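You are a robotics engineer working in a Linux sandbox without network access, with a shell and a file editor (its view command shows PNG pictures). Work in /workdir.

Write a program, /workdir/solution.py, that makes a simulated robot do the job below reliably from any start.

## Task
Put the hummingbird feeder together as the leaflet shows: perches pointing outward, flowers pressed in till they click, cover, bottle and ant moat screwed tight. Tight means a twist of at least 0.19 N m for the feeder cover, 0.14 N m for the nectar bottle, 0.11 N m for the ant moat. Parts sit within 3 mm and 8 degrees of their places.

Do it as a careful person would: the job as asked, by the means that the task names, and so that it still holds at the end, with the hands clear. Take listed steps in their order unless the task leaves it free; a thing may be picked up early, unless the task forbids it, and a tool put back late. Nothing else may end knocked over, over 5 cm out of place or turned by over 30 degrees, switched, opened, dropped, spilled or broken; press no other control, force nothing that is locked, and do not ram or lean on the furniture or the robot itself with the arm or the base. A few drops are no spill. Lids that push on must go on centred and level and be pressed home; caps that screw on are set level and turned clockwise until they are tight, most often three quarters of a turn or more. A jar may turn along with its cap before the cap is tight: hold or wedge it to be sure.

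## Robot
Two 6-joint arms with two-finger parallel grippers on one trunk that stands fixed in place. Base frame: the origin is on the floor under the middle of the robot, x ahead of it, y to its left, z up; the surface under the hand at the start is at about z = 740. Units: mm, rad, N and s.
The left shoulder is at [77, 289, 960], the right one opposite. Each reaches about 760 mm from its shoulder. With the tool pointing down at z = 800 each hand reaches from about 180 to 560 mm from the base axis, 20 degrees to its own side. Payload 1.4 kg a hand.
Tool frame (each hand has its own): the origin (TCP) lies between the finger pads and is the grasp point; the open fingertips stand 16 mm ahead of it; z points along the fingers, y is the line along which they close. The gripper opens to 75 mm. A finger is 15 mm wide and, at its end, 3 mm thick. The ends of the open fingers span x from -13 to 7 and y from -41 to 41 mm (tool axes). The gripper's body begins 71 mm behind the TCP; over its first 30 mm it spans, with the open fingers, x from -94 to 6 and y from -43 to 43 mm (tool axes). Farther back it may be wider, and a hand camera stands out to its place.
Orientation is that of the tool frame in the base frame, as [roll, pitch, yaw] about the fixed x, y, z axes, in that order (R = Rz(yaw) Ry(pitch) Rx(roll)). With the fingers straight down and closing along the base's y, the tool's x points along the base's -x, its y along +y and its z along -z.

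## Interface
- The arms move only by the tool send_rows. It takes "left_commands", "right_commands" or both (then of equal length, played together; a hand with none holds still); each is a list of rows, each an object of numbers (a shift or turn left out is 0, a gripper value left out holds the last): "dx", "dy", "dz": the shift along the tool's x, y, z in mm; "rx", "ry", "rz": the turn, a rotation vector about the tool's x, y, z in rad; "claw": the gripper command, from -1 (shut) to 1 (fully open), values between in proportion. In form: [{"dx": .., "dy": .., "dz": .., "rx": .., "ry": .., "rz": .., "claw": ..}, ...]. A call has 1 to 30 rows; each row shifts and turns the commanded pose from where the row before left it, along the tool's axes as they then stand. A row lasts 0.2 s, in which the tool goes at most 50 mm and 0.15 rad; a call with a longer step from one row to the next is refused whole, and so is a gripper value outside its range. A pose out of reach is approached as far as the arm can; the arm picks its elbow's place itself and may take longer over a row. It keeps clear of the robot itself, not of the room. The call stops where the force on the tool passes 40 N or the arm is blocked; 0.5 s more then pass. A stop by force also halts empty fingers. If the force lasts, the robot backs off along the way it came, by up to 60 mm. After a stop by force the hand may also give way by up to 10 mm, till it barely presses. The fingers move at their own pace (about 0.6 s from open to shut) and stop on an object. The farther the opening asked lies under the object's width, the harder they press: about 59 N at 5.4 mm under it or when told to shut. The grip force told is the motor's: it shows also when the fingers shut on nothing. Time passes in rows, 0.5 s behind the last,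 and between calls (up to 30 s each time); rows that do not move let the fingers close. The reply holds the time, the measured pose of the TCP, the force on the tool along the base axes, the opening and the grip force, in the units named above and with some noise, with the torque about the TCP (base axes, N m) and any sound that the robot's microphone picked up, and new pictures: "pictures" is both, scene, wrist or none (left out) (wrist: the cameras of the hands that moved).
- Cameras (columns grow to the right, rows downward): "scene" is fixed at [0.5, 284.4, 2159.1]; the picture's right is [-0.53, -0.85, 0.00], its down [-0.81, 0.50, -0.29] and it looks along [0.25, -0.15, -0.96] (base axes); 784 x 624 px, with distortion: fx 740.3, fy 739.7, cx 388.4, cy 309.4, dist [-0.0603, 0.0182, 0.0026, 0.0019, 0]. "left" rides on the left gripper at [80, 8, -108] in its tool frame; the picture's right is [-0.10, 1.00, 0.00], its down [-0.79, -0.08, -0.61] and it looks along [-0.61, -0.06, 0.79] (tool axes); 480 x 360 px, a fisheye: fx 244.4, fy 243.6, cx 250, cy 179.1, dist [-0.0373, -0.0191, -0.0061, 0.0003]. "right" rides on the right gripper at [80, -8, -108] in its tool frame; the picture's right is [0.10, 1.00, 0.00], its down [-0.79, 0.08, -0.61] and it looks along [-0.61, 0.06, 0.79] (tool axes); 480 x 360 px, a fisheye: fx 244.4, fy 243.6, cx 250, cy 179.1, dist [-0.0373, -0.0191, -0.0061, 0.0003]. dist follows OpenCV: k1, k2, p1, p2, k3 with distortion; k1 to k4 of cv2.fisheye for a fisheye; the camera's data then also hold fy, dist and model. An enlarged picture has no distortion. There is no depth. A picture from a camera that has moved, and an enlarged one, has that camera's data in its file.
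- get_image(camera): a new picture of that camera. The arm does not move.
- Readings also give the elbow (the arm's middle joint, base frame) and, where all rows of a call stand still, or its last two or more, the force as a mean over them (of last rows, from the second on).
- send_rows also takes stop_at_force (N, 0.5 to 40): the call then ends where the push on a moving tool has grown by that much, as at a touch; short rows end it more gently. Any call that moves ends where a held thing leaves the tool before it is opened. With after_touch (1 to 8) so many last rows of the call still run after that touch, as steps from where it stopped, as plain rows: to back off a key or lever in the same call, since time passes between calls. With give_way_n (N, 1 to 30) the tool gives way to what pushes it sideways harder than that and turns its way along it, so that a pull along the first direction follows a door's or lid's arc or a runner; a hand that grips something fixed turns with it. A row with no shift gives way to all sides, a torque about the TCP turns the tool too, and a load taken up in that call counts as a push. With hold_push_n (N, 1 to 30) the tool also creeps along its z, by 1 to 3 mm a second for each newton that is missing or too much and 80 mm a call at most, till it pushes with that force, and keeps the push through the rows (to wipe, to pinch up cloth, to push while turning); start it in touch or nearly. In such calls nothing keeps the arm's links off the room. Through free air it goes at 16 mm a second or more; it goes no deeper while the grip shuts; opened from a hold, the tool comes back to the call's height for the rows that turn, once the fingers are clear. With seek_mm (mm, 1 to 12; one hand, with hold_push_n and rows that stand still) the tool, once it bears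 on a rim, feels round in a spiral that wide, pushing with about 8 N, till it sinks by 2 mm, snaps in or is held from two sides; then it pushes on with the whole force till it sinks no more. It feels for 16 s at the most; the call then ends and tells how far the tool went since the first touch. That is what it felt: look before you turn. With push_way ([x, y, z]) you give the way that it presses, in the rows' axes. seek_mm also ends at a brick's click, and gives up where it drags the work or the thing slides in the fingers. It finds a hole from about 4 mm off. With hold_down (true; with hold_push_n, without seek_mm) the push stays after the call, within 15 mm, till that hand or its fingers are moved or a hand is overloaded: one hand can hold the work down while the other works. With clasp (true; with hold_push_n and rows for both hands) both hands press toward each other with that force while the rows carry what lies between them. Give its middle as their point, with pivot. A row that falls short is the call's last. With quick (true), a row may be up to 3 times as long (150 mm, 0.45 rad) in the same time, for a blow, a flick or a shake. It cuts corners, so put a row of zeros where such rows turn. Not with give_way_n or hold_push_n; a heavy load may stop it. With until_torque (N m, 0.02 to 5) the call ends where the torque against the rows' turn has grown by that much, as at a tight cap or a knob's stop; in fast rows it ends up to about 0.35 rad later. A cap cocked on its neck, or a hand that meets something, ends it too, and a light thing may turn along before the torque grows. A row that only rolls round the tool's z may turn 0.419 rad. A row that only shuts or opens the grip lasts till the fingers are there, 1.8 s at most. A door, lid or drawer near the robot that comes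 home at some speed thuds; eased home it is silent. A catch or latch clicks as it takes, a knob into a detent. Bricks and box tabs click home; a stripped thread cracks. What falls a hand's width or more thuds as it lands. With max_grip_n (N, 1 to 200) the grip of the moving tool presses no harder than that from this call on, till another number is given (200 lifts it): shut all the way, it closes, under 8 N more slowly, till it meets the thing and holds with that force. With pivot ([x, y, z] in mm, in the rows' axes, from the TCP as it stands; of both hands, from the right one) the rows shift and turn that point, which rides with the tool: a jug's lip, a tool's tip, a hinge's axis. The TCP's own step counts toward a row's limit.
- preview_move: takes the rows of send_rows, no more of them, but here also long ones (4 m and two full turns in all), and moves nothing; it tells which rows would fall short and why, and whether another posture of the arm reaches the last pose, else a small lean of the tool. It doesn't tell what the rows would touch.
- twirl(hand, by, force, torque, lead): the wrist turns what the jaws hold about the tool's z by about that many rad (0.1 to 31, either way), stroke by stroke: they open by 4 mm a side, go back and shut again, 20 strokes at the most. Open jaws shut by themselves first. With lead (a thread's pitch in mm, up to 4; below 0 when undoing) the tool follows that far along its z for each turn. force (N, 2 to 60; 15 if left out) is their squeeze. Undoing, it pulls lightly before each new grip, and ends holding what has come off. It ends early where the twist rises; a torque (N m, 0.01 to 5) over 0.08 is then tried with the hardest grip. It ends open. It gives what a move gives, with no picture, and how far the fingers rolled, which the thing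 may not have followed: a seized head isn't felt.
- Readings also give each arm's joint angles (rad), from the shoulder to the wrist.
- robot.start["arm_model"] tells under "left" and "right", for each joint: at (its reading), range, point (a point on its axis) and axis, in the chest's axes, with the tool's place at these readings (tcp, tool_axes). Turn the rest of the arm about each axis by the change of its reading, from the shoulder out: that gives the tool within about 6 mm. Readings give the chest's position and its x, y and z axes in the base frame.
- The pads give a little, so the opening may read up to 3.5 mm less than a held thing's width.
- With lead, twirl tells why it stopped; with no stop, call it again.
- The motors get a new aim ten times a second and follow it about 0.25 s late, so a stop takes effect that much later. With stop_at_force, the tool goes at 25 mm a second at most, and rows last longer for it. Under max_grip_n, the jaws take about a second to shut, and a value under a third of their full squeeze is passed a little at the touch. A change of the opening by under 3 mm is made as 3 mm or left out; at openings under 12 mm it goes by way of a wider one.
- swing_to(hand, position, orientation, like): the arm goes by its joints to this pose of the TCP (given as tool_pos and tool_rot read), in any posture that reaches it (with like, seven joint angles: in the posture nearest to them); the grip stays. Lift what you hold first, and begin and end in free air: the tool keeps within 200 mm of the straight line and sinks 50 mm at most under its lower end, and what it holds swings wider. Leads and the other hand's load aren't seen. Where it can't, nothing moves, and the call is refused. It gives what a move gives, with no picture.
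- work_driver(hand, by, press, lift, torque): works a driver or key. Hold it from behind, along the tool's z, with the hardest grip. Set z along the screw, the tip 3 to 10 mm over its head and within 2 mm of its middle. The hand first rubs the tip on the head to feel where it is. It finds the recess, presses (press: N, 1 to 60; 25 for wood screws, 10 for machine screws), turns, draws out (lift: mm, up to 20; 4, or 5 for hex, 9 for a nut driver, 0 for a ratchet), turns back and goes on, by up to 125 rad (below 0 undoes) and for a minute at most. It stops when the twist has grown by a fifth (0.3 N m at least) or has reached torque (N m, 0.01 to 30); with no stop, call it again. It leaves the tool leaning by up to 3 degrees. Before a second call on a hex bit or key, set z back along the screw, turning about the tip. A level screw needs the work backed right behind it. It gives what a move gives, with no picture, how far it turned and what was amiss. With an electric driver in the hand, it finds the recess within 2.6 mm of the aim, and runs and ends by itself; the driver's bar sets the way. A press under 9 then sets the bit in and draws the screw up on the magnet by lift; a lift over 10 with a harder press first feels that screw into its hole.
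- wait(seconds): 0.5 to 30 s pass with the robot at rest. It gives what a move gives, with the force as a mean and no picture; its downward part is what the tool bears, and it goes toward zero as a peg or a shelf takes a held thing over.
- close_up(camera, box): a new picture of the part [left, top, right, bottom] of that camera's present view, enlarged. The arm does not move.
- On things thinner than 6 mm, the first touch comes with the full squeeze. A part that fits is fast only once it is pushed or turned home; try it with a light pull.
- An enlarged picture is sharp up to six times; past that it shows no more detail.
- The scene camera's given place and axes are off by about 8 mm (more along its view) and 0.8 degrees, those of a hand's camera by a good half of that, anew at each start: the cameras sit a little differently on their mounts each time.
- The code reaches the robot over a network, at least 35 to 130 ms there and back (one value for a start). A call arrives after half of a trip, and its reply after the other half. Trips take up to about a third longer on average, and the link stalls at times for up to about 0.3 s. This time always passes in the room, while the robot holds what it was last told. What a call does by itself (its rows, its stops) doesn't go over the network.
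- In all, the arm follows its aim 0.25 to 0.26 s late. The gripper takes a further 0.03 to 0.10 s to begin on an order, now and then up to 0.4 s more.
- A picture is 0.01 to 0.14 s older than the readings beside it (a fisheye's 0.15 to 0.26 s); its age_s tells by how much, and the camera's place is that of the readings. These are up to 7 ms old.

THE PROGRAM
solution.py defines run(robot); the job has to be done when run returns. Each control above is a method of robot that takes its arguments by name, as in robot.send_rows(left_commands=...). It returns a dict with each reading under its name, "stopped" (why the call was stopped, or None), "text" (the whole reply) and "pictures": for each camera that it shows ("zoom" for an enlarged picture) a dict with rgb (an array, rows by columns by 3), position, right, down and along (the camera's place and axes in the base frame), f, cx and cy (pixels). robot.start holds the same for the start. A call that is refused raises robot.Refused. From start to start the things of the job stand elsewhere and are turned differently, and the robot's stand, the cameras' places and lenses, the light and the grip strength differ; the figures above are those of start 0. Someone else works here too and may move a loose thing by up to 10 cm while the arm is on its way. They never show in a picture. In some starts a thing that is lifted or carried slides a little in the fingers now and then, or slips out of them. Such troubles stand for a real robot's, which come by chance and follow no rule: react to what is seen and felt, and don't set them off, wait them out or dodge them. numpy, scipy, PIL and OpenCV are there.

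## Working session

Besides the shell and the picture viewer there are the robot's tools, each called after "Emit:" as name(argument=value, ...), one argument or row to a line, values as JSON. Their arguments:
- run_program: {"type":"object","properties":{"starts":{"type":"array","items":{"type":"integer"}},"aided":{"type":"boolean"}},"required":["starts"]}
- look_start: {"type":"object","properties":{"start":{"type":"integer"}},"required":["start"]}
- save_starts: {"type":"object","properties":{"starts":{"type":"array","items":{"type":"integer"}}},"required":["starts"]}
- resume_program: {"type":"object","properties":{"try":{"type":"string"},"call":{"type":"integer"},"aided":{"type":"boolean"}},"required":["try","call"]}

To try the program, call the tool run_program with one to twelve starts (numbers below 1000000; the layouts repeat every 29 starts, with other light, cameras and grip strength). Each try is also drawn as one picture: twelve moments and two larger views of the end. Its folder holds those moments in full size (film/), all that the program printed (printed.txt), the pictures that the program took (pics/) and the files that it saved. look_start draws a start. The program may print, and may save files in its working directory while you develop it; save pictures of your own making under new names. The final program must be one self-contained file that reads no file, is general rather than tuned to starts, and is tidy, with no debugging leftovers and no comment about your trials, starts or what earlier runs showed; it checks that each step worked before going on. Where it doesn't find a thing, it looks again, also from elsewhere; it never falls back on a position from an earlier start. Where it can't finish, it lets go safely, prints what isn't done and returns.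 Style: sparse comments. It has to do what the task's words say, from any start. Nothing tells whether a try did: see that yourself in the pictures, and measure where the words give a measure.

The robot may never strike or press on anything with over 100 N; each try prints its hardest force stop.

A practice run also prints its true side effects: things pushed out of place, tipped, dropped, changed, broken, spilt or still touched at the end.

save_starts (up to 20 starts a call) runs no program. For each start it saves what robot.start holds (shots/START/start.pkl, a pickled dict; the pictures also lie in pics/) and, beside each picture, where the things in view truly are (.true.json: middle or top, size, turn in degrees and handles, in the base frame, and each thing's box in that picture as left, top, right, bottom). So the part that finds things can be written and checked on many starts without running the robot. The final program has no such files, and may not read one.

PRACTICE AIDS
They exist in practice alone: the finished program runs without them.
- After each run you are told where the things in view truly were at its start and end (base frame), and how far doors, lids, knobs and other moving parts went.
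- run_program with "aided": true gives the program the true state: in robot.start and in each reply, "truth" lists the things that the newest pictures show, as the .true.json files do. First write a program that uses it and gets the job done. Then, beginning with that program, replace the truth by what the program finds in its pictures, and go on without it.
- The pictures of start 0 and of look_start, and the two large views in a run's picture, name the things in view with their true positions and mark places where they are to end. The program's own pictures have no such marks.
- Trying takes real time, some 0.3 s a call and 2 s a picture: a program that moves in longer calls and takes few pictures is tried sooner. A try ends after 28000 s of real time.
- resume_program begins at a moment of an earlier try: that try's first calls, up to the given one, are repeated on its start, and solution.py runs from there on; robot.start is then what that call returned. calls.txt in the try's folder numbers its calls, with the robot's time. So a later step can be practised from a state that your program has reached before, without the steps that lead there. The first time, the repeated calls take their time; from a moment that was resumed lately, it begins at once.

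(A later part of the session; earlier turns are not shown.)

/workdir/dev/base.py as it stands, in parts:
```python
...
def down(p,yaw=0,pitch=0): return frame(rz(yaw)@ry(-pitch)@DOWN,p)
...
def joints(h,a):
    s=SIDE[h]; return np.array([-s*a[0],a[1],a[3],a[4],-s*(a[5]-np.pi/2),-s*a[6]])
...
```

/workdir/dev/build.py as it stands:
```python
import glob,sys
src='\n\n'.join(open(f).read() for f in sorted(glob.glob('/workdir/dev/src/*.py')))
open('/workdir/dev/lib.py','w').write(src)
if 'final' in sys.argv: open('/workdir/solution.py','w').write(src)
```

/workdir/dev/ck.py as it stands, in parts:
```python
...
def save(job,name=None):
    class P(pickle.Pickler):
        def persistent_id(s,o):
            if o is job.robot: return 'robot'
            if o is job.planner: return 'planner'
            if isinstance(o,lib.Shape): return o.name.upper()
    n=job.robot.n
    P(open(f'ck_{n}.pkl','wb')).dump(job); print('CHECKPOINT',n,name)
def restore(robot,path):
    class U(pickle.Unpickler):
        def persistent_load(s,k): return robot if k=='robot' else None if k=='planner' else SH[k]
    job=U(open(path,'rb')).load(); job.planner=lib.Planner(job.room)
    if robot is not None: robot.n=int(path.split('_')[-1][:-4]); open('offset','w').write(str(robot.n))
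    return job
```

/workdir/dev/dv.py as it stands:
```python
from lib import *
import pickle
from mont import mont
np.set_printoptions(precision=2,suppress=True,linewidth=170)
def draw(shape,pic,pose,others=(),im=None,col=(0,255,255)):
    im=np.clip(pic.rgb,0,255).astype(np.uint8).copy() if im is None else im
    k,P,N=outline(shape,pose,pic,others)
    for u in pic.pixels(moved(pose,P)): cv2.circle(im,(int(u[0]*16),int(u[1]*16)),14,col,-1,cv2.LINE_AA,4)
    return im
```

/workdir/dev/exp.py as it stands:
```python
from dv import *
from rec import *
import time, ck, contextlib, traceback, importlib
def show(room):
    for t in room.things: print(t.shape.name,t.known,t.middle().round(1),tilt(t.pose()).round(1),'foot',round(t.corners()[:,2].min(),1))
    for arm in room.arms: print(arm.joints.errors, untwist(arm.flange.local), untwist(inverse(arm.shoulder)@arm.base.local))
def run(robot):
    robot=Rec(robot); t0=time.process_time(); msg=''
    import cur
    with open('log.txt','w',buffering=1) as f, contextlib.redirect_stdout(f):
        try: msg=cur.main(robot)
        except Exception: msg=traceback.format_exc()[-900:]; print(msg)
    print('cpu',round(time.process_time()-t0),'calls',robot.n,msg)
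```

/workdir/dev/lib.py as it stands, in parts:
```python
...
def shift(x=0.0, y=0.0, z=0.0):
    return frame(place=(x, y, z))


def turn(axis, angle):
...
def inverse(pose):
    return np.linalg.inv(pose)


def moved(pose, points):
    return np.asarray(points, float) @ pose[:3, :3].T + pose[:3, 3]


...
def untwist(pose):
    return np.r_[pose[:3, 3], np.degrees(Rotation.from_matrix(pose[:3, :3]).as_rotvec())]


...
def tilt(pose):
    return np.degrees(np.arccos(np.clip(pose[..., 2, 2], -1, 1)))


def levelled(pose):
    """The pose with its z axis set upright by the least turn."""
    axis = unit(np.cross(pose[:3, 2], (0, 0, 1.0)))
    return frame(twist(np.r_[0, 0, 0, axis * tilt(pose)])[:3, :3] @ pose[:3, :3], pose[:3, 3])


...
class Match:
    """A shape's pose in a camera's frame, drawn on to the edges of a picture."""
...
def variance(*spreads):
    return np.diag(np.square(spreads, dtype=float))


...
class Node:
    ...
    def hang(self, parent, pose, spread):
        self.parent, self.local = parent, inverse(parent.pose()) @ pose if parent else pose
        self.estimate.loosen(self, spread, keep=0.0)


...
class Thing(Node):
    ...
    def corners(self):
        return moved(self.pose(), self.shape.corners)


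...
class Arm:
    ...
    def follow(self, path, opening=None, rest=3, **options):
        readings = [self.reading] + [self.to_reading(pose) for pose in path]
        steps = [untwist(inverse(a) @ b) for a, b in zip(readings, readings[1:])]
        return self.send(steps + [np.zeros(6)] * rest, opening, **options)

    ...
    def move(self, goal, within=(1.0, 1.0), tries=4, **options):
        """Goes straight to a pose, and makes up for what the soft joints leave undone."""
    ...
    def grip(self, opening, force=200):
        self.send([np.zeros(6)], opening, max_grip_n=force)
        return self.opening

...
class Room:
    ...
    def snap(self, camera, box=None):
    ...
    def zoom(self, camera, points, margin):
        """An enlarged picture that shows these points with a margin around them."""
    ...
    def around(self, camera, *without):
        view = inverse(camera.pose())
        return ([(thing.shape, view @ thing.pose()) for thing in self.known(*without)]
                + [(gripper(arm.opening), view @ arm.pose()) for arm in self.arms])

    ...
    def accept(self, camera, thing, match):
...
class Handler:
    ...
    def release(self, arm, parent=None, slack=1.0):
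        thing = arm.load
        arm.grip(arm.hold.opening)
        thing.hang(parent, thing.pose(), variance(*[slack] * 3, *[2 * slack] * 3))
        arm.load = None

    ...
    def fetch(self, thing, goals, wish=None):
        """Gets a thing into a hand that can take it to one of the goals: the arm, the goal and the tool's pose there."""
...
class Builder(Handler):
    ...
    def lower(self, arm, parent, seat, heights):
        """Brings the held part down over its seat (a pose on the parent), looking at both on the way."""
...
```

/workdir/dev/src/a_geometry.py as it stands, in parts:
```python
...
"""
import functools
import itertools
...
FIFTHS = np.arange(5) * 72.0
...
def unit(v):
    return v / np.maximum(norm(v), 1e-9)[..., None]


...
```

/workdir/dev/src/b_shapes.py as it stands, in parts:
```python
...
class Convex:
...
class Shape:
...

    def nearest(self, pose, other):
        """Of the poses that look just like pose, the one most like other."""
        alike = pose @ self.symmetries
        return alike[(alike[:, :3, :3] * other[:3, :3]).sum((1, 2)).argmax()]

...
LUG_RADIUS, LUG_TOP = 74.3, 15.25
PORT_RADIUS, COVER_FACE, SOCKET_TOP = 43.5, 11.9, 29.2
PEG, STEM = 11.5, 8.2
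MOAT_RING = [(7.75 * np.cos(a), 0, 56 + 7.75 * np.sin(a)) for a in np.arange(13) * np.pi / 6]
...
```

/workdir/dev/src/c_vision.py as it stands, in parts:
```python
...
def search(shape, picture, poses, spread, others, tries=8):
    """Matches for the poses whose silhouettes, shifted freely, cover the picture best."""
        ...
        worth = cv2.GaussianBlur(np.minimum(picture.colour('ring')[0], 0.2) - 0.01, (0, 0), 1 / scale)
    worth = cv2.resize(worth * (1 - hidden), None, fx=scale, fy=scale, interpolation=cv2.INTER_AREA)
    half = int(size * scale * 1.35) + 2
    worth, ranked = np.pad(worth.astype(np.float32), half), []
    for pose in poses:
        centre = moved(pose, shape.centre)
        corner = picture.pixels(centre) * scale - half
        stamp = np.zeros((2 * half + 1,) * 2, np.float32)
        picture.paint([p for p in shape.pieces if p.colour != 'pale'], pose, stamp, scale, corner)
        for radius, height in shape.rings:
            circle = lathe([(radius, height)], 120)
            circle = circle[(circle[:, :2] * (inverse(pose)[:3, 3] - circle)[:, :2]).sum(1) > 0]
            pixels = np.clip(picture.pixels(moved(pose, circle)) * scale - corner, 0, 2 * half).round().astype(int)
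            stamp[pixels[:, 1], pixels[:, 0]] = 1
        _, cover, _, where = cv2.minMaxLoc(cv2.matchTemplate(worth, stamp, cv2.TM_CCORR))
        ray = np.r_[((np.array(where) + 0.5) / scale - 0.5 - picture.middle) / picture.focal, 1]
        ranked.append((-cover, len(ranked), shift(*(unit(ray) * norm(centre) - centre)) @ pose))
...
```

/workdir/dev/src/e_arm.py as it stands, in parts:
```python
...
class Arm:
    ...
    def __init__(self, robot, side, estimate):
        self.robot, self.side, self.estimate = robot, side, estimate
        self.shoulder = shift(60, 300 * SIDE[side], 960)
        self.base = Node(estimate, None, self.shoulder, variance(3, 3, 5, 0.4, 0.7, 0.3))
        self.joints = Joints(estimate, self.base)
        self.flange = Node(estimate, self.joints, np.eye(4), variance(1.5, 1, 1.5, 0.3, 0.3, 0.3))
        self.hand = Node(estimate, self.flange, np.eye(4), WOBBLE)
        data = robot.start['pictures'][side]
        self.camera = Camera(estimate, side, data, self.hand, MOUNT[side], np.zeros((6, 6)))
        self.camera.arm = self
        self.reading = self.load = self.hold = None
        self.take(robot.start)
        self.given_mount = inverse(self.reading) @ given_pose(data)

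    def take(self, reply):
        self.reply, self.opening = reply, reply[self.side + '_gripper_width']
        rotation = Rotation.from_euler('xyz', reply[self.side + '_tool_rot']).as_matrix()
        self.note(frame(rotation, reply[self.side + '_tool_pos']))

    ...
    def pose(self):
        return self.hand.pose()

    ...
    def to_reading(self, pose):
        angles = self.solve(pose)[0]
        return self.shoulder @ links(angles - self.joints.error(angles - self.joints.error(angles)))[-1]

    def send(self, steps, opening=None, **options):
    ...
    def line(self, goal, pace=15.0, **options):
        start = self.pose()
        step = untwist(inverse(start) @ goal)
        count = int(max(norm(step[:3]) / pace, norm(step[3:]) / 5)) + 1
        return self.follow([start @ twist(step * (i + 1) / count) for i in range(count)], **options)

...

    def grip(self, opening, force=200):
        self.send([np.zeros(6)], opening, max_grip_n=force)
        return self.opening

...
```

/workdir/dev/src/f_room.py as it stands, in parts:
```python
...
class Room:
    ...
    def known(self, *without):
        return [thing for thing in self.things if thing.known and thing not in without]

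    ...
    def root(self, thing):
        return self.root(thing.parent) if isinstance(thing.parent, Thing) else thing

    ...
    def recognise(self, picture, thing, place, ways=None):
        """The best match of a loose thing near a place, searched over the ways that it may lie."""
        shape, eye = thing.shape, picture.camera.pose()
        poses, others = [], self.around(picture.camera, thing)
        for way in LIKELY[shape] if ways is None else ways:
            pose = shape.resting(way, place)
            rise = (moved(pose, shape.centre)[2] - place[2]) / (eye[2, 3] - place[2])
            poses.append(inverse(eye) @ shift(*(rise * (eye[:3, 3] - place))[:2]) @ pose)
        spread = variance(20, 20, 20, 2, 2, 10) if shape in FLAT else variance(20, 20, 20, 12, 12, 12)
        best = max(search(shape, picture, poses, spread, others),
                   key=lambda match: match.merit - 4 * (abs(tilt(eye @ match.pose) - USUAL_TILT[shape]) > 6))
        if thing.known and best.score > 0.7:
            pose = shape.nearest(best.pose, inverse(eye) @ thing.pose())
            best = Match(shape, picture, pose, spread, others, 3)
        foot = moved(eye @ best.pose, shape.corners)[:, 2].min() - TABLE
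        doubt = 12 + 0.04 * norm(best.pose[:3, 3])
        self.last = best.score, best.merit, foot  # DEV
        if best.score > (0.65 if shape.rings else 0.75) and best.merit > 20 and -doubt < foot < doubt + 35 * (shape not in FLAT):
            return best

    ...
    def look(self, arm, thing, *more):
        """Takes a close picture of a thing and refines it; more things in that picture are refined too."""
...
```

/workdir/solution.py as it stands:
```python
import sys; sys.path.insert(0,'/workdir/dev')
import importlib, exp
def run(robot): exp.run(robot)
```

```bash
cd /workdir/dev; ./lg | head -50
```

```text
site [ 298.77 -165.3 ] right
 plan cover [('right', 'main', 0, 0, ([ 320., -375., 771.]), (3))]
 look 58 right cover True [ 3.09 0. 0.96 130.36] [ 336.6 -321.3 754.6] 0.0
 look 62 right cover True [ 13.7 0. 0.91 107.61] [ 336.9 -321. 754.6] 0.0
 at 64 [-0.18 0.09 -0.12 0.08 0.21 -0.15] [-2.3, 0.8, 1.7]
 gripped cover 37.0 36 59.1
 look 67 right cover True [ 0.21 0. 0.91 106.14] [ 338.9 -320.9 776. ] 0.6
 in hand [ 0.08 -0.19 -0.49 -0.2 -0.24 -0.05]
 plan cover [('right', 'main', 0, 0, ([ 320., -374., 771.]), (3))]
 look 74 right cover True [ 0.59 0. 0.93 118.17] [ 320.3 -374.5 754.6] 0.0
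 plan flower [('right', 'main', 0, 0, ([246., 3., 768.]), (0))]
 look 76 right flower True [ 2.87 0. 0.96 81.31] [246.3 -77.1 750.4] 0.5
 look 79 right flower True [ 8.4 0. 0.96 80.35] [246.3 -77.2 750.2] 0.6
 at 81 [-0.18 0.07 -0.09 -0.19 -0.08 -0.17] [-1.4, -1.1, 1.2]
 gripped flower 12.2 13.6 58.8
 look 84 right flower True [ 0.43 0. 0.9 55.91] [246.8 -76.5 771.4] 1.1
 in hand [-0.08 -0.35 -0.51 -0.55 -0.64 -0.43]
 plan flower [('right', 'main', 1, 1, ([246., 2., 768.]), (0))]
 look 94 right flower True [ 0.24 0. 0.97 83.4 ] [247. 4.1 751.7] 0.6
 plan basin [('left', 'main', 10, 10, ([258., -95., 762.]), (4))]
 look 98 left basin again [ 3.16 0. 0.87 40.62] [534.4 11.8 753.6] 0.0
 plan basin [('left', 'main', 10, 10, ([258., -95., 762.]), (4))]
 look 100 left basin True [ 8.66 0. 0.88 61.06] [534.6 12.6 753.6] 0.0
 look 102 left basin True [ 3.99 2. 0.9 48.32] [536. 14.9 753.6] 0.0
 at 104 [-0.53 0.57 0.1 0.22 -0.02 0.27] [-3.4, 1.4, 1.7]
 gripped basin 19.7 19.5 58.8
 look 107 left basin True [ 0.38 0. 0.91 52.42] [535.4 15.9 770.4] 0.6
 in hand [-0.25 -0.11 0.28 0. -0.01 -0.22]
 plan basin [('left', 'main', 9, 10, ([258., -96., 761.]), (4))]
 look 118 left basin True [ 2.09 0. 0.84 53.57] [ 305.1 -168.8 753.7] 0.0
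CHECKPOINT 118 basin
basin True [ 305.1 -168.8 753.7] 0.0 foot 740.0
cover True [ 320.5 -375.2 754.6] 0.0 foot 740.0
board True [398.4 240.4 750.2] 0.0 foot 741.0
block True [ 566.3 -306.8 755.8] 0.0 foot 742.0
bottle True [ 541.6 -225.5 826.7] 0.5 foot 740.0
moat True [ 553.8 -427.2 762.6] 88.2 foot 739.9
perch True [254.3 312.7 745.7] 27.2 foot 740.0
perch True [324.3 167.9 764.7] 4.9 foot 751.0
perch True [252.6 95.3 745.8] 26.9 foot 740.0
perch True [314.6 -18. 745.5] 27.1 foot 740.0
perch True [557.2 386.2 745.5] 26.6 foot 740.0
flower True [273.8 364.7 750.4] 0.3 foot 740.0
flower True [246.7 4. 751.7] 0.6 foot 741.3
flower True [475.2 348.1 759.1] 0.4 foot 748.7
flower True [529.6 214.3 750.4] 0.5 foot 740.0
flower True [543.6 153.5 750.4] 0.4 foot 740.0
[ 0.98 0.55 -0.06 3.66 1.23 -1.54 0. 0.02 -0.03 0.24 0.23 0. ] [-0.62 -0.96 2.1 -0.08 0.06 0.05] [ 7.99 -0.86 -3.87 0.16 -0.95 0.09]
[ 1.4 -0.27 -0.41 -2.17 2.54 -3.82 0. 0.03 0.02 0.27 0.14 -0. ] [-0.79 0.27 0.04 0.12 -0.03 -0.08] [-6.96 0.93 -3.2 -0.04 -0.32 0.13]
```

```bash
cd /workdir/dev; sed -i "s/self.shoulder, variance(3, 3, 5,/self.shoulder, variance(5, 4, 5,/" src/e_arm.py; python build.py
cat >> exp.py <<'E'
def extra(r):
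    return ' | '.join(l for l in r['text'].split('\n') if not l.startswith(('time_s','left_','right_','chest','left joints','right joints')))
def say(job,arm,tag=''):
    r=arm.reply; s=arm.side
    print(tag,job.robot.n,'t',r['time_s'],'tcp',arm.pose()[:3,3].round(2),'roll',round(arm.joints.read[5]),'F',r[s+'_wrist_force'],'M',r[s+'_moment'],'w',arm.opening,r['stopped'] or '',extra(r))
def yaw(p): return round(np.degrees(np.arctan2(p[1,0],p[0,0])),1)
def start(robot,run,n):
    import glob
    job=ck.restore(robot,glob.glob(f'/workdir/runs/{run}_*/ck_{n}.pkl')[0]); job.__class__=Builder; return job,job.room
E
cat > cur.py <<'E'
from exp import *
def main(robot):
    job,room=start(robot,'016',118)
    basin,cover=room.basin,room.cover
    def wish(arm,grip,tools): return (180-tilt(tools))/3+(arm is not job.turner)*5
    arm,_,tool=job.fetch(cover,[(basin.pose()@shift(z=27.4),0)],wish)
    seat=inverse(basin.pose())@tool@cover.local
    f=job.lower(arm,basin,seat,(25,10,4)); ck.save(job,'over')
    say(job,arm)
    arm.send([np.zeros(6)]*6,hold_push_n=6); say(job,arm,'push'); print(untwist(inverse(basin.pose()@seat)@cover.pose()))
    ck.save(job,'down')
    room.snap(room.scene); room.zoom(room.scene,basin.corners(),10)
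    for i in range(2):
        arm.take(robot.twirl(hand=arm.side,by=6.0,force=15,torque=0.25,lead=3)); say(job,arm,'twirl')
        room.zoom(room.scene,basin.corners(),10); room.zoom(arm.camera,basin.corners(),10)
E
```

```text
(no output)
```

Emit:
resume_program(
  try="016_start0",
  call=118,
)

```text
start 0: the program ran to its end; ended at 335 s after 31 calls; force stops 0; side effects: none; picture: runs/017_start0/film.png
truly, at the start (base frame, mm): feeder basin middle [478.0, -58.0, 754.0], turned 28.0 degrees; perch middle [257.0, 315.0, 746.0], turned 84.0 degrees; perch middle [253.0, 96.0, 746.0], turned -163.0 degrees; perch middle [328.0, 168.0, 754.0], turned -70.0 degrees; perch middle [314.0, -17.0, 746.0], turned 77.0 degrees; perch middle [562.0, 385.0, 746.0], turned 41.0 degrees; feeder cover middle [332.0, -322.0, 756.0], turned 85.0 degrees; feeding flower middle [482.0, 348.0, 750.0], turned -105.0 degrees; feeding flower middle [545.0, 152.0, 750.0], turned 124.0 degrees; feeding flower middle [277.0, 367.0, 750.0], turned 63.0 degrees; feeding flower middle [244.0, -76.0, 750.0], turned 86.0 degrees; feeding flower middle [531.0, 212.0, 750.0], turned 172.0 degrees; nectar bottle middle [539.0, -229.0, 827.0], turned -28.0 degrees; ant moat middle [548.0, -431.0, 762.0], turned -108.0 degrees; drying board middle [400.0, 240.0, 750.0], turned -90.0 degrees; bottle block middle [563.0, -311.0, 755.0], turned -98.0 degrees
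truly, at the end (base frame, mm): feeder basin middle [284.0, -171.0, 754.0], turned -31.0 degrees; perch middle [257.0, 315.0, 746.0], turned 84.0 degrees; perch middle [253.0, 96.0, 746.0], turned -163.0 degrees; perch middle [328.0, 168.0, 754.0], turned -70.0 degrees; perch middle [314.0, -17.0, 746.0], turned 77.0 degrees; perch middle [562.0, 385.0, 746.0], turned 41.0 degrees; feeder cover middle [287.0, -167.0, 776.0], turned 58.0 degrees; feeding flower middle [482.0, 348.0, 750.0], turned -105.0 degrees; feeding flower middle [545.0, 152.0, 750.0], turned 124.0 degrees; feeding flower middle [277.0, 367.0, 750.0], turned 63.0 degrees; feeding flower middle [247.0, 5.0, 750.0], turned 95.0 degrees; feeding flower middle [531.0, 212.0, 750.0], turned 172.0 degrees; nectar bottle middle [539.0, -229.0, 827.0], turned -28.0 degrees; ant moat middle [548.0, -431.0, 762.0], turned -108.0 degrees; bottle block middle [563.0, -311.0, 755.0], turned -98.0 degrees; drying board middle [400.0, 240.0, 750.0], turned -90.0 degrees
cpu 3 calls 149 None
```

```bash
cd /workdir/dev; ./lg "" 500| head -50
```

```text
 plan cover [('right', 'main', 0, 0, ([ 299., -166., 798.]), (0))]
 look 122 right cover True [ 0.51 0. 0.93 120.16] [ 320.4 -375.3 754.6] 0.0
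 look 124 right cover True [ 7.29 0. 0.93 111.71] [ 320.3 -375.2 754.6] 0.0
 at 125 [-0.45 -0.42 0.15 0.08 -0.19 0.26] [0.0, 0.2, 1.9]
 gripped cover 37.0 36 59.3
 look 128 right cover True [ 0.26 0. 0.91 106.36] [ 322.8 -376.1 776.4] 0.6
 in hand [-0.06 0.23 -0.19 0.08 0. 0.17]
 plan cover [('right', 'main', 1, 0, ([ 299., -166., 799.]), (0))]
 look 130 right basin True [12.44 0. 0.88 42.59] [ 304.9 -167.1 753.7] 0.0
 look 131 right cover True [ 0.7 0. 0.83 70.83] [ 299. -168.7 806.2] 0.2
 over 134 [ 0.39 -0.06 9.89 -0.08 0.03 0.08]
 look 135 right basin True [14.66 0. 0.87 40.68] [ 304.9 -166.9 753.7] 0.0
 look 136 right cover True [ 0.31 0. 0.9 82.79] [ 300.2 -164.5 792.3] 0.1
 over 140 [ 0.68 -0.27 3.76 -0.15 -0.13 -0.03]
CHECKPOINT 140 over
 140 t 217.2 tcp [ 299.37 -163.79 802.35] roll 51 F [-2.2, -1.0, -1.4] M [-0.02, -0.01, 0.03] w 37.0 
push 141 t 219.0 tcp [ 299.15 -163.77 795.71] roll 51 F [4.5, -1.2, 13.2] M [-0.23, 0.23, 0.09] w 37.0 
[ 0.53 -0.03 -2.88 -0.04 -0.06 0.04]
CHECKPOINT 141 down
twirl 144 t 267.6 tcp [ 292.77 -171.48 796.36] roll 31 F [2.3, 1.2, -0.3] M [-0.01, 0.0, 0.04] w 57.6 fingers rolled: 6.004 | strokes: 5
twirl 147 t 335.2 tcp [ 279.11 -172.52 792.56] roll 11 F [-0.4, 0.5, -1.3] M [-0.02, 0.03, 0.01] w 74.9 fingers rolled: 6.004 | strokes: 5
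```

```bash
cd /workdir/dev; python calls.py 017 p 330 135 143 145 146 148 149
```

```text
(no output)
```

View /workdir/pics/m.png

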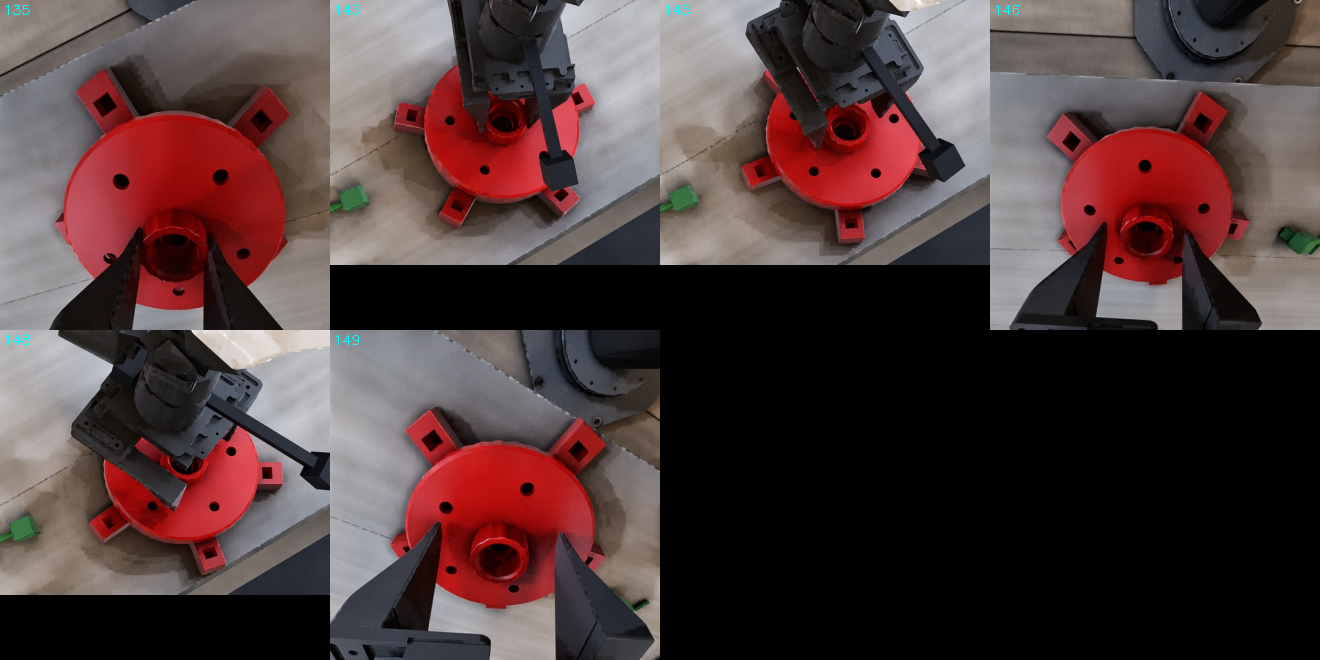

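```bash
cd /workdir/dev; cat >> exp.py <<'E'
def spin(arm,axis,angle,step=7.5,rest=0,**o):
    n=int(np.ceil(abs(angle)/step)); t=arm.pose()
    return arm.follow([axis@turn(Z,-a)@inverse(axis)@t for a in np.linspace(0,angle,n+1)[1:]],rest=rest,**o)
def tq(arm):
    r=arm.reply; s=arm.side
    return 'roll %d Mz %.2f F %s z %.1f %s%s'%(arm.joints.read[5],r[s+'_moment'][2],r[s+'_wrist_force'],arm.pose()[2,3],r['stopped'] or '',extra(r))
E
cat > cur.py <<'E'
from exp import *
def main(robot):
    job,room=start(robot,'017',141)
    basin,cover=room.basin,room.cover; arm=room.arms[1]
    arm.send([np.zeros(6)]*4); print('zero rows',tq(arm))
    job.release(arm); hold=inverse(cover.pose())@arm.pose(); 
    def see():
        basin.hang(None,basin.pose(),variance(3,3,.2,.05,.05,10)); cover.hang(None,cover.pose(),variance(3,3,2,1,1,20))
        for t in (cover,basin):
            pic=room.zoom(arm.camera,t.corners(),10); best=None
            for a in range(-36,36,9):
                m=Match(t.shape,pic,inverse(arm.camera.pose())@t.pose()@turn(Z,a),variance(3,3,2,1,1,6),room.around(arm.camera,t),10)
                if best is None or m.merit>best.merit: best=m
            t.local=t.local@turn(Z,untwist(inverse(t.pose())@arm.camera.pose()@best.pose)[5]); room.accept(arm.camera,t,best)
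        print('  see',robot.n,'basin',basin.pose()[:3,3].round(1),yaw(basin.pose())%72,'rel',untwist(inverse(basin.pose())@cover.pose()).round(1),(yaw(cover.pose())-yaw(basin.pose()))%72)
    see()
    for k in range(5):
        spin(arm,levelled(cover.pose()),-90-arm.joints.read[5],rest=3)
        t=levelled(arm.pose()@turn(Y,180))@turn(Y,180); t[:3,3]=moved(cover.pose(),(0,0,31)); t=t@shift(x=1.5)
        arm.move(t,(1,1)); arm.grip(0,200); print('grip',arm.opening)
        arm.send([np.zeros(6)]*3,hold_push_n=12); print('push',tq(arm))
        for j in range(4):
            spin(arm,levelled(cover.pose()),45,hold_push_n=12); print('  ',robot.n,tq(arm))
        arm.grip(56); see(); ck.save(job,'stroke')
E
```

```text
(no output)
```

Emit:
resume_program(
  try="017_start0",
  call=141,
)

```text
start 0: the program ran to its end; ended at 338 s after 73 calls; force stops 0; side effects: feeder cover is still touched; picture: runs/018_start0/film.png
truly, at the start (base frame, mm): feeder basin middle [478.0, -58.0, 754.0], turned 28.0 degrees; perch middle [257.0, 315.0, 746.0], turned 84.0 degrees; perch middle [253.0, 96.0, 746.0], turned -163.0 degrees; perch middle [328.0, 168.0, 754.0], turned -70.0 degrees; perch middle [314.0, -17.0, 746.0], turned 77.0 degrees; perch middle [562.0, 385.0, 746.0], turned 41.0 degrees; feeder cover middle [332.0, -322.0, 756.0], turned 85.0 degrees; feeding flower middle [482.0, 348.0, 750.0], turned -105.0 degrees; feeding flower middle [545.0, 152.0, 750.0], turned 124.0 degrees; feeding flower middle [277.0, 367.0, 750.0], turned 63.0 degrees; feeding flower middle [244.0, -76.0, 750.0], turned 86.0 degrees; feeding flower middle [531.0, 212.0, 750.0], turned 172.0 degrees; nectar bottle middle [539.0, -229.0, 827.0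], turned -28.0 degrees; ant moat middle [548.0, -431.0, 762.0], turned -108.0 degrees; drying board middle [400.0, 240.0, 750.0], turned -90.0 degrees; bottle block middle [563.0, -311.0, 755.0], turned -98.0 degrees
truly, at the end (base frame, mm): feeder basin middle [279.0, -186.0, 754.0], turned 117.0 degrees; perch middle [257.0, 315.0, 746.0], turned 84.0 degrees; perch middle [253.0, 96.0, 746.0], turned -163.0 degrees; perch middle [328.0, 168.0, 754.0], turned -70.0 degrees; perch middle [277.0, -9.0, 746.0], turned 39.0 degrees; perch middle [562.0, 385.0, 746.0], turned 41.0 degrees; feeder cover middle [274.0, -188.0, 776.0], turned -142.0 degrees; feeding flower middle [482.0, 348.0, 750.0], turned -105.0 degrees; feeding flower middle [545.0, 152.0, 750.0], turned 124.0 degrees; feeding flower middle [277.0, 367.0, 750.0], turned 63.0 degrees; feeding flower middle [247.0, 5.0, 750.0], turned 95.0 degrees; feeding flower middle [531.0, 212.0, 750.0], turned 172.0 degrees; nectar bottle middle [539.0, -229.0, 827.0], turned -28.0 degrees; ant moat middle [548.0, -431.0, 762.0], turned -108.0 degrees; bottle block middle [563.0, -311.0, 755.0], turned -98.0 degrees; drying board middle [400.0, 240.0, 750.0], turned -90.0 degrees
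cpu 6 calls 214 None
```

```bash
cd /workdir/dev; ./lg "" 300| head -60
```

```text
zero rows roll 50 Mz 0.08 F [3.6, 0.0, 12.6] z 795.8 
 see 145 basin [ 300.5 -163.9 739.9] 48.0 rel [ 0. -0. 24.9 0. 0. 79.9] 7.900000000000006
grip 37.0
push roll -74 Mz -0.05 F [-0.1, 1.8, 22.1] z 795.7 
 153 roll -33 Mz 0.10 F [-1.9, -0.1, 13.0] z 795.7 
 154 roll 5 Mz 0.11 F [-2.4, 1.4, 12.3] z 795.0 
 155 roll 45 Mz 0.07 F [2.7, 2.7, 14.1] z 794.2 
 156 roll 87 Mz 0.03 F [-0.6, -0.5, 11.4] z 793.6 
 see 159 basin [ 302.9 -161.7 739.9] 49.8 rel [ 0.1 -0.1 23.1 -0.1 -0. 48.8] 48.8
CHECKPOINT 159 stroke
grip 37.0
push roll -72 Mz -0.04 F [1.1, 2.9, 23.2] z 792.0 
 166 roll -31 Mz 0.14 F [-3.3, 1.4, 13.7] z 792.2 
 167 roll 7 Mz 0.13 F [2.9, 4.9, 15.4] z 791.3 
 168 roll 47 Mz 0.09 F [2.9, 4.1, 12.2] z 790.6 
 169 roll 89 Mz 0.05 F [0.5, -0.3, 12.3] z 790.1 
 see 172 basin [ 305.8 -159.3 739.8] 55.8 rel [ 0.1 -0.2 20.8 -0.3 -0.1 41.8] 41.8
CHECKPOINT 172 stroke
grip 37.2
push roll -71 Mz 0.03 F [-1.4, 1.8, 23.8] z 789.2 
 180 roll -31 Mz 0.18 F [-3.3, 3.1, 15.2] z 788.8 
 181 roll 8 Mz 0.09 F [0.9, 3.2, 15.3] z 788.4 
 182 roll 48 Mz 0.11 F [1.3, 3.2, 14.4] z 787.6 
 183 roll 89 Mz 0.42 F [2.2, -0.8, 12.7] z 787.6 
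 see 186 basin [ 306.6 -159.7 739.8] 51.0 rel [ 0.2 0. 20.4 -0.1 0.2 82.1] 10.099999999999994
CHECKPOINT 186 stroke
grip 0.0
push roll -71 Mz 0.02 F [-2.1, 2.8, 20.0] z 786.3 
 194 roll -30 Mz 0.11 F [-1.7, -0.1, 15.0] z 786.6 
 195 roll 7 Mz 0.05 F [3.7, 1.1, 13.4] z 786.9 
 196 roll 47 Mz 0.12 F [3.1, -0.9, 16.1] z 787.0 
 197 roll 90 Mz 0.02 F [0.2, -2.5, 17.9] z 787.2 
 see 200 basin [ 303.7 -157.9 739.8] 36.4 rel [ 3. 1.7 18.7 -0.9 0.3 123.2] 51.30000000000001
CHECKPOINT 200 stroke
grip 0.0
push roll -70 Mz 0.08 F [-3.7, 1.4, 24.3] z 786.4 
 208 roll -31 Mz 0.19 F [-1.2, 1.5, 16.3] z 786.9 
 209 roll 7 Mz 0.13 F [1.9, 0.2, 13.9] z 787.3 
 210 roll 47 Mz 0.14 F [6.1, -0.7, 14.7] z 787.6 
 211 roll 90 Mz 0.24 F [4.4, -1.3, 14.2] z 787.1 
 see 214 basin [ 302.5 -159.1 739.9] 19.1 rel [ 4. 4.9 20. -1.2 0.2 114.4] 42.5
CHECKPOINT 214 stroke
```

```bash
cd /workdir/dev; python calls.py 018 183 194 | cut -c1-220; python calls.py 018 p 320 171 185 198 212
```

```text
183 send_ r 6 [-3.7  4.4  1.  -0.6 -0.7 45. ] {'hold_push_n': 12} > [ 306.8 -155.3  789.5] F [ 2.2 -0.8 12.7] M [-0.43  0.12  0.42] w 37.2 59.5  
184 send_ r 1 [0. 0. 0. 0. 0. 0.] {'max_grip_n': 200} > [ 313.6 -152.9  789.5] F [ 2.5 -0.7 13.8] M [-0.3   0.26  0.17] w 56.2 0.1  
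185 close_up right
186 close_up right
187 send_ r 28 [  34.1  -27.3    2.9    4.6    8.1 -180.8]  > [ 295.2 -191.2  788.8] F [ 2.2 -1.5  6.9] M [ 0.38 -0.26 -0.17] w 56.2 0.1  
188 send_ r 5 [-18.7 -14.2  -3.3   3.1  -5.8  -0.2]  > [ 301.  -165.3  787.1] F [1.7 0.2 0.7] M [ 0.07 -0.1  -0.07] w 56.2 0.0  
189 send_ r 4 [ 4.1 -1.1 -2.9  0.5  1.4  0.9]  > [ 304.8 -162.9  788.3] F [0.9 0.4 0.8] M [-0.03  0.04  0.04] w 56.2 0.1  
190 send_ r 4 [ 5.3  3.1 -1.5 -0.3  1.5  0.8]  > [ 303.3 -166.2  788.2] F [ 3.7  1.6 -1.7] M [0.03 0.07 0.03] w 56.2 0.0  
191 send_ r 4 [ 2.7  0.7 -1.6 -0.3  0.9  0.1]  > [ 304.  -168.8  789.8] F [ 0.  -0.9 -1.3] M [ 0.06 -0.03  0.04] w 56.2 0.1  
192 send_ r 1 [0. 0. 0. 0. 0. 0.] {'max_grip_n': 200} > [ 304.3 -169.4  790.5] F [-2.4 -0.7  0.1] M [0.05 0.   0.01] w 0.0 42.0  
193 send_ r 3 [0. 0. 0. 0. 0. 0.] {'hold_push_n': 12} > [ 302.4 -171.1  784.9] F [-2.1  2.8 20. ] M [ 0.13 -0.11  0.02] w 0.0 42.0  
194 send_ r 6 [-4.4  3.1 -2.2 -0.7 -0.7 45. ] {'hold_push_n': 12} > [ 298.3 -167.9  787.6] F [-1.7 -0.1 15. ] M [ 0.14 -0.18  0.11] w 0.0 41.9  Traceback (most recent call last):
  File "/workdir/dev/calls.py", line 24, in <module>
    if sys.argv[2]=='p': pics(p,[int(a) for a in sys.argv[4:]],4,int(sys.argv[3]))
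                         ~~~~^^^^^^^^^^^^^^^^^^^^^^^^^^^^^^^^^^^^^^^^^^^^^^^^^^^^^
  File "/workdir/dev/calls.py", line 21, in pics
    ims=[list(dec(L[n-off][2])['pictures'].values())[0]['rgb'] for n in ns]; mont(ims,min(cols,len(ims)),size,labels=ns)
         ~~~~~~~~~~~~~~~~~~~~~~~~~~~~~~~~~~~~~~~~~~~^^^
IndexError: list index out of range
```

View /workdir/pics/m.png

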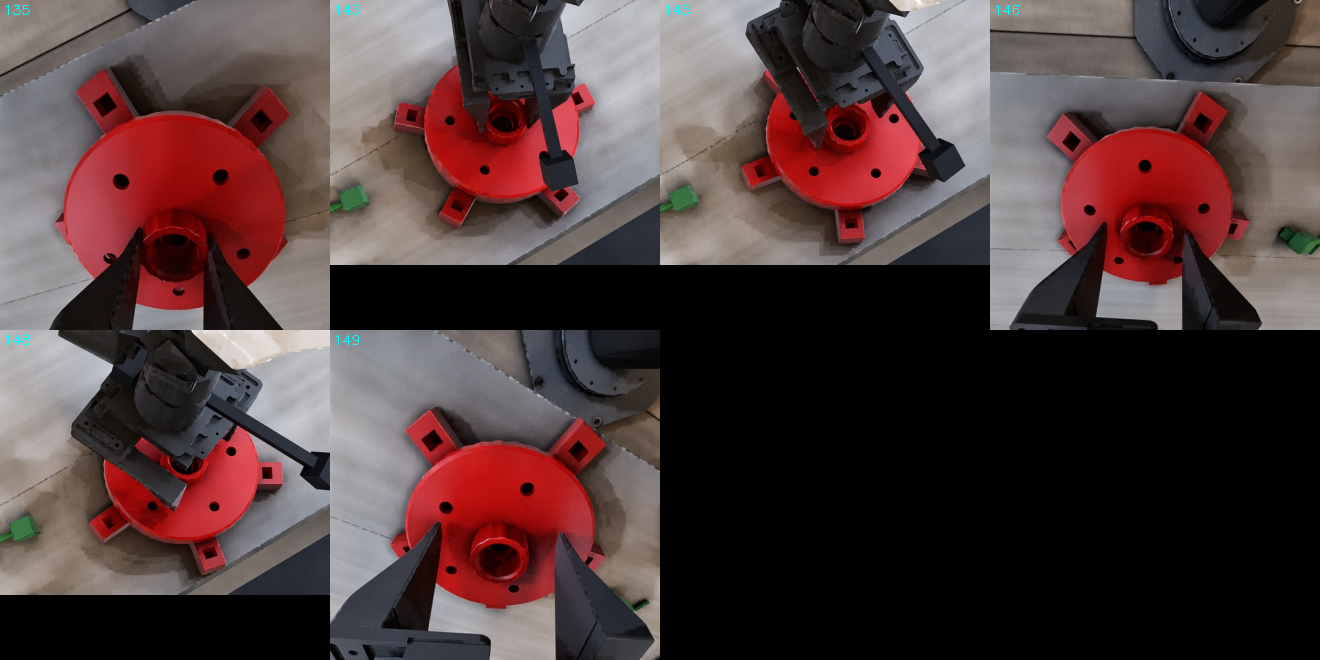

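```bash
cd /workdir/dev; cat >> exp.py <<'E'
def see(job,arm,things=None):
    room=job.room; basin,cover=room.basin,room.cover
    basin.hang(None,basin.pose(),variance(3,3,.2,.05,.05,10)); cover.hang(None,cover.pose(),variance(3,3,2,1,1,20))
    for t in (cover,basin):
        pic=room.zoom(arm.camera,t.corners(),10); best=None
        for a in range(-36,36,9):
            m=Match(t.shape,pic,inverse(arm.camera.pose())@t.pose()@turn(Z,a),variance(3,3,2,1,1,6),room.around(arm.camera,t),14)
            if best is None or m.merit>best.merit: best=m
        t.local=t.local@turn(Z,untwist(inverse(t.pose())@arm.camera.pose()@best.pose)[5]); room.accept(arm.camera,t,best)
    print('  see',job.robot.n,'basin',basin.pose()[:3,3].round(1),round(yaw(basin.pose())%72,1),'rel',untwist(inverse(basin.pose())@cover.pose()).round(1)[:5],round((yaw(cover.pose())-yaw(basin.pose()))%72,1))
E
cat > cur.py <<'E'
from exp import *
def main(robot):
    job,room=start(robot,'018',186)
    basin,cover=room.basin,room.cover; arm=room.arms[1]
    for i in range(4): arm.send([np.array([0,0,-3,0,0,0.])]+[np.zeros(6)]*3); print('up',tq(arm))
    def centre(z,roll=None):
        t=levelled(arm.pose()@turn(Y,180))@turn(Y,180); t[:3,3]=moved(cover.pose(),(0,0,z)); t=t@shift(x=1.5); arm.move(t,(1,1))
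    for push in (6,12,20,30):
        centre(35); spin(arm,levelled(cover.pose()),-60-arm.joints.read[5],rest=3); see(job,arm)
        centre(33); arm.grip(0,200); print('grip',arm.opening)
        arm.send([np.zeros(6)]*5,hold_push_n=push); print('push',push,tq(arm))
        for j in range(4):
            spin(arm,levelled(cover.pose()),10,step=2.5,hold_push_n=push); print('  ',robot.n,tq(arm))
        arm.send([np.zeros(6)]*5,hold_push_n=1); print('ease',tq(arm))
        arm.grip(56); print('open',tq(arm)); see(job,arm); ck.save(job,'stroke')
E
```

```text
(no output)
```

Emit:
resume_program(
  try="018_start0",
  call=186,
)

```text
start 0: the program ran to its end; ended at 388 s after 75 calls; force stops 0; side effects: feeder cover is still touched; picture: runs/019_start0/film.png
truly, at the start (base frame, mm): feeder basin middle [478.0, -58.0, 754.0], turned 28.0 degrees; perch middle [257.0, 315.0, 746.0], turned 84.0 degrees; perch middle [253.0, 96.0, 746.0], turned -163.0 degrees; perch middle [328.0, 168.0, 754.0], turned -70.0 degrees; perch middle [314.0, -17.0, 746.0], turned 77.0 degrees; perch middle [562.0, 385.0, 746.0], turned 41.0 degrees; feeder cover middle [332.0, -322.0, 756.0], turned 85.0 degrees; feeding flower middle [482.0, 348.0, 750.0], turned -105.0 degrees; feeding flower middle [545.0, 152.0, 750.0], turned 124.0 degrees; feeding flower middle [277.0, 367.0, 750.0], turned 63.0 degrees; feeding flower middle [244.0, -76.0, 750.0], turned 86.0 degrees; feeding flower middle [531.0, 212.0, 750.0], turned 172.0 degrees; nectar bottle middle [539.0, -229.0, 827.0], turned -28.0 degrees; ant moat middle [548.0, -431.0, 762.0], turned -108.0 degrees; drying board middle [400.0, 240.0, 750.0], turned -90.0 degrees; bottle block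 middle [563.0, -311.0, 755.0], turned -98.0 degrees
truly, at the end (base frame, mm): feeder basin middle [289.0, -186.0, 754.0], turned -136.0 degrees; perch middle [257.0, 315.0, 746.0], turned 84.0 degrees; perch middle [253.0, 96.0, 746.0], turned -163.0 degrees; perch middle [328.0, 168.0, 754.0], turned -70.0 degrees; perch middle [314.0, -17.0, 746.0], turned 77.0 degrees; perch middle [562.0, 385.0, 746.0], turned 41.0 degrees; feeder cover middle [293.0, -190.0, 776.0], turned -56.0 degrees; feeding flower middle [482.0, 348.0, 750.0], turned -105.0 degrees; feeding flower middle [545.0, 152.0, 750.0], turned 124.0 degrees; feeding flower middle [277.0, 367.0, 750.0], turned 63.0 degrees; feeding flower middle [247.0, 5.0, 750.0], turned 95.0 degrees; feeding flower middle [531.0, 212.0, 750.0], turned 172.0 degrees; nectar bottle middle [539.0, -229.0, 827.0], turned -28.0 degrees; ant moat middle [548.0, -431.0, 762.0], turned -108.0 degrees; bottle block middle [563.0, -311.0, 755.0], turned -98.0 degrees; drying board middle [400.0, 240.0, 750.0], turned -90.0 degrees
cpu 9 calls 261 None
```

```bash
cd /workdir/dev; ./lg "" 300| head -60
```

```text
up roll 91 Mz 0.13 F [2.5, 0.2, 5.8] z 788.9 
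up roll 91 Mz 0.02 F [1.9, 0.8, -1.9] z 789.6 
up roll 91 Mz 0.04 F [0.0, -0.2, -3.4] z 791.9 
up roll 91 Mz 0.06 F [-0.5, 0.2, -3.0] z 794.8 
 see 194 basin [ 307. -159.1 739.8] 51.1 rel [ 0. -0.1 20.8 0.3 -0.1] 10.3
grip 37.0
push 6 roll -44 Mz 0.13 F [-0.1, 1.3, 9.5] z 792.3 
 200 roll -37 Mz 0.24 F [-3.1, -1.4, 6.2] z 792.6 
 201 roll -28 Mz 0.30 F [-2.5, -1.4, 8.6] z 792.3 
 202 roll -19 Mz 0.24 F [-3.0, -0.9, 6.9] z 792.2 
 203 roll -10 Mz 0.22 F [-3.4, -2.4, 7.7] z 792.1 
ease roll -10 Mz 0.21 F [-2.7, -0.3, 2.1] z 792.5 
open roll -9 Mz 0.05 F [1.9, 1.4, -1.2] z 791.4 
 see 207 basin [ 305.7 -161.6 739.8] 14.1 rel [ 0.1 -0.2 20.7 0.3 0.1] 7.9
CHECKPOINT 207 stroke
 see 212 basin [ 305.5 -160.7 739.8] 14.5 rel [ 0.1 -0. 20.8 0.2 0. ] 7.9
grip 37.0
push 12 roll -53 Mz 0.04 F [-0.1, 1.8, 12.8] z 792.2 
 219 roll -47 Mz 0.42 F [-2.4, -0.9, 12.8] z 792.0 
 220 roll -37 Mz 0.31 F [-1.5, -0.4, 11.2] z 792.1 
 221 roll -28 Mz 0.34 F [-0.2, -1.3, 13.0] z 791.7 
 222 roll -20 Mz 0.44 F [0.4, -2.1, 15.0] z 791.2 
ease roll -18 Mz 0.11 F [-0.6, -1.4, 1.2] z 792.2 
open roll -17 Mz 0.06 F [-2.5, -1.4, 0.2] z 791.3 
 see 226 basin [ 300.5 -167.9 739.8] 50.4 rel [-0.1 -0. 20.6 0.2 0.2] 7.8
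CHECKPOINT 226 stroke
 see 231 basin [ 299.9 -167.5 739.8] 50.7 rel [ 0. 0. 20.7 0.2 0.2] 7.9
grip 37.0
push 20 roll -55 Mz 0.16 F [-0.9, 4.1, 23.2] z 791.6 
 237 roll -49 Mz 0.57 F [-2.3, 0.4, 17.8] z 791.0 
 238 roll -40 Mz 0.59 F [-0.7, 0.0, 20.7] z 790.1 
 239 roll -31 Mz 0.55 F [-0.1, -1.1, 20.3] z 790.1 
 240 roll -23 Mz 0.60 F [0.6, -0.7, 21.2] z 790.2 
ease roll -20 Mz 0.15 F [0.1, -0.6, 0.3] z 791.2 
open roll -19 Mz 0.03 F [-1.9, -1.0, 1.1] z 789.8 
 see 244 basin [ 295.5 -174.2 739.6] 20.0 rel [ 2.3 1.9 21.4 0.3 0.6] 6.2
CHECKPOINT 244 stroke
 see 249 basin [ 295.5 -177. 739.7] 18.7 rel [ 0.2 0.2 21. 0.1 0.2] 8.0
grip 37.0
push 30 roll -55 Mz -0.02 F [1.4, 4.1, 29.7] z 788.9 
 254 roll -50 Mz 0.61 F [0.4, 3.8, 28.2] z 788.6 
 255 roll -42 Mz 0.82 F [0.3, 1.4, 28.8] z 787.9 
 256 roll -33 Mz 0.83 F [0.0, 1.0, 28.7] z 787.9 
 257 roll -25 Mz 0.85 F [1.3, 1.3, 28.9] z 787.1 
ease roll -21 Mz 0.14 F [3.0, 0.9, 2.3] z 791.2 
open roll -20 Mz 0.02 F [3.1, 2.0, -1.0] z 789.4 
 see 261 basin [ 298.4 -180.3 739.4] 66.9 rel [ 6.3 5.3 22.6 0.2 0.5] 4.0
CHECKPOINT 261 stroke
```

```bash
cd /workdir/dev; python - <<'E'
p='src/e_arm.py'; s=open(p).read()
s=s.replace('''    def grip(self''','''    def down(self):
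        """The way to command, in the tool's axes, that truly leads down."""
        way = (inverse(self.reading) @ self.to_reading(shift(z=-10) @ self.pose()))[:3, 3]
        return [float(v) for v in unit(way)]

    def push(self, force, rows=6, **options):
        return self.send([np.zeros(6)] * rows, hold_push_n=force, push_way=self.down(), **options)

    def grip(self''')
open(p,'w').write(s)
p='src/b_shapes.py'; s=open(p).read()
s=s.replace('''    def nearest(self''','''    def carrying(self, parts):
        """A copy that includes other shapes, given with their poses on this one."""
        whole = copy.copy(self)
        whole.pieces = self.pieces + [Convex(moved(pose, piece.corners), piece.colour)
                                      for shape, pose in parts for piece in shape.pieces]
        whole.holes = self.holes + [moved(pose, hole) for shape, pose in parts for hole in shape.holes]
        return whole

    def nearest(self''')
s=s.replace("PORT_RADIUS, COVER_FACE, SOCKET_TOP = 43.5, 11.9, 29.2","PORT_RADIUS, COVER_FACE, SOCKET_TOP = 43.5, 11.9, 29.2\nCOVER_ENTRY, COVER_SEAT = 24.8, 20.65")
open(p,'w').write(s)
p='src/a_geometry.py'; s=open(p).read()
s=s.replace("import functools","import copy\nimport functools")
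open(p,'w').write(s)
p='src/c_vision.py'; s=open(p).read()
s=s.replace("[p for p in shape.pieces if p.colour != 'pale']","[p for p in shape.pieces if p.colour == shape.colour]")
open(p,'w').write(s)
p='src/f_room.py'; s=open(p).read()
s=s.replace('''        poses, others = [], self.around(picture.camera, thing)
''','''        parts = [part for part in self.known(thing) if self.root(part) is thing]
        whole = shape.carrying([(part.shape, inverse(thing.pose()) @ part.pose()) for part in parts])
        poses, others = [], self.around(picture.camera, thing, *parts)
''')
s=s.replace("best = max(search(shape, picture, poses, spread, others),","best = max(search(whole, picture, poses, spread, others),")
s=s.replace('''            pose = shape.nearest(best.pose, inverse(eye) @ thing.pose())
            best = Match(shape, picture, pose, spread, others, 3)
''','''            pose = shape.nearest(best.pose, inverse(eye) @ thing.pose())
            alike = pose @ shape.symmetries[:None if parts else 1]
            matches = [Match(whole, picture, pose, spread, others, 3) for pose in alike]
            best = max(matches, key=lambda match: match.merit + 8 * (match is matches[0]))
''')
s=s.replace("if thing.known and best.score > 0.7:","if thing.known and best.score > 0.5:")
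open(p,'w').write(s)
E
python build.py
cat > cur.py <<'E'
from exp import *
def main(robot):
    job,room=start(robot,'019',207)
    basin,cover=room.basin,room.cover; arm=room.arms[1]
    arm.line(shift(z=60)@arm.pose()); 
    rel=inverse(basin.pose())@cover.pose()
    cover.hang(basin,basin.pose()@shift(z=COVER_SEAT)@turn(Z,yaw(rel)),variance(.1,.1,.3,.1,.1,1)); cover.fitted=True
    room.look(arm,basin,cover); ck.save(job,'cover on')
    seats=[turn(Z,a)@shift(LUG_RADIUS,0,LUG_TOP) for a in FIFTHS]
    for thing in room.things[6:11]:
        arm,i,tool=job.fetch(thing,[(basin.pose()@s,0) for s in seats]); seat=seats.pop(i)
        job.lower(arm,basin,seat,(PEG+22,PEG+7,PEG+1.5)); ck.save(job,'over')
        def where(tag): print(tag,robot.n,untwist(inverse(basin.pose()@seat)@thing.pose()),tq(arm))
        where('over'); arm.push(5); where('push 5')
        if untwist(inverse(basin.pose()@seat)@thing.pose())[2]>8:
            arm.push(12,seek_mm=3); where('seek')
        arm.push(15); where('push 15'); arm.push(1); where('ease')
        room.look(arm,basin); room.look(arm,thing); where('seen')
        job.release(arm,basin); thing.fitted=True
        arm.line(arm.pose()@shift(z=-40)); room.look(arm,thing); where('left'); ck.save(job,'in')
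E
```

```text
(no output)
```

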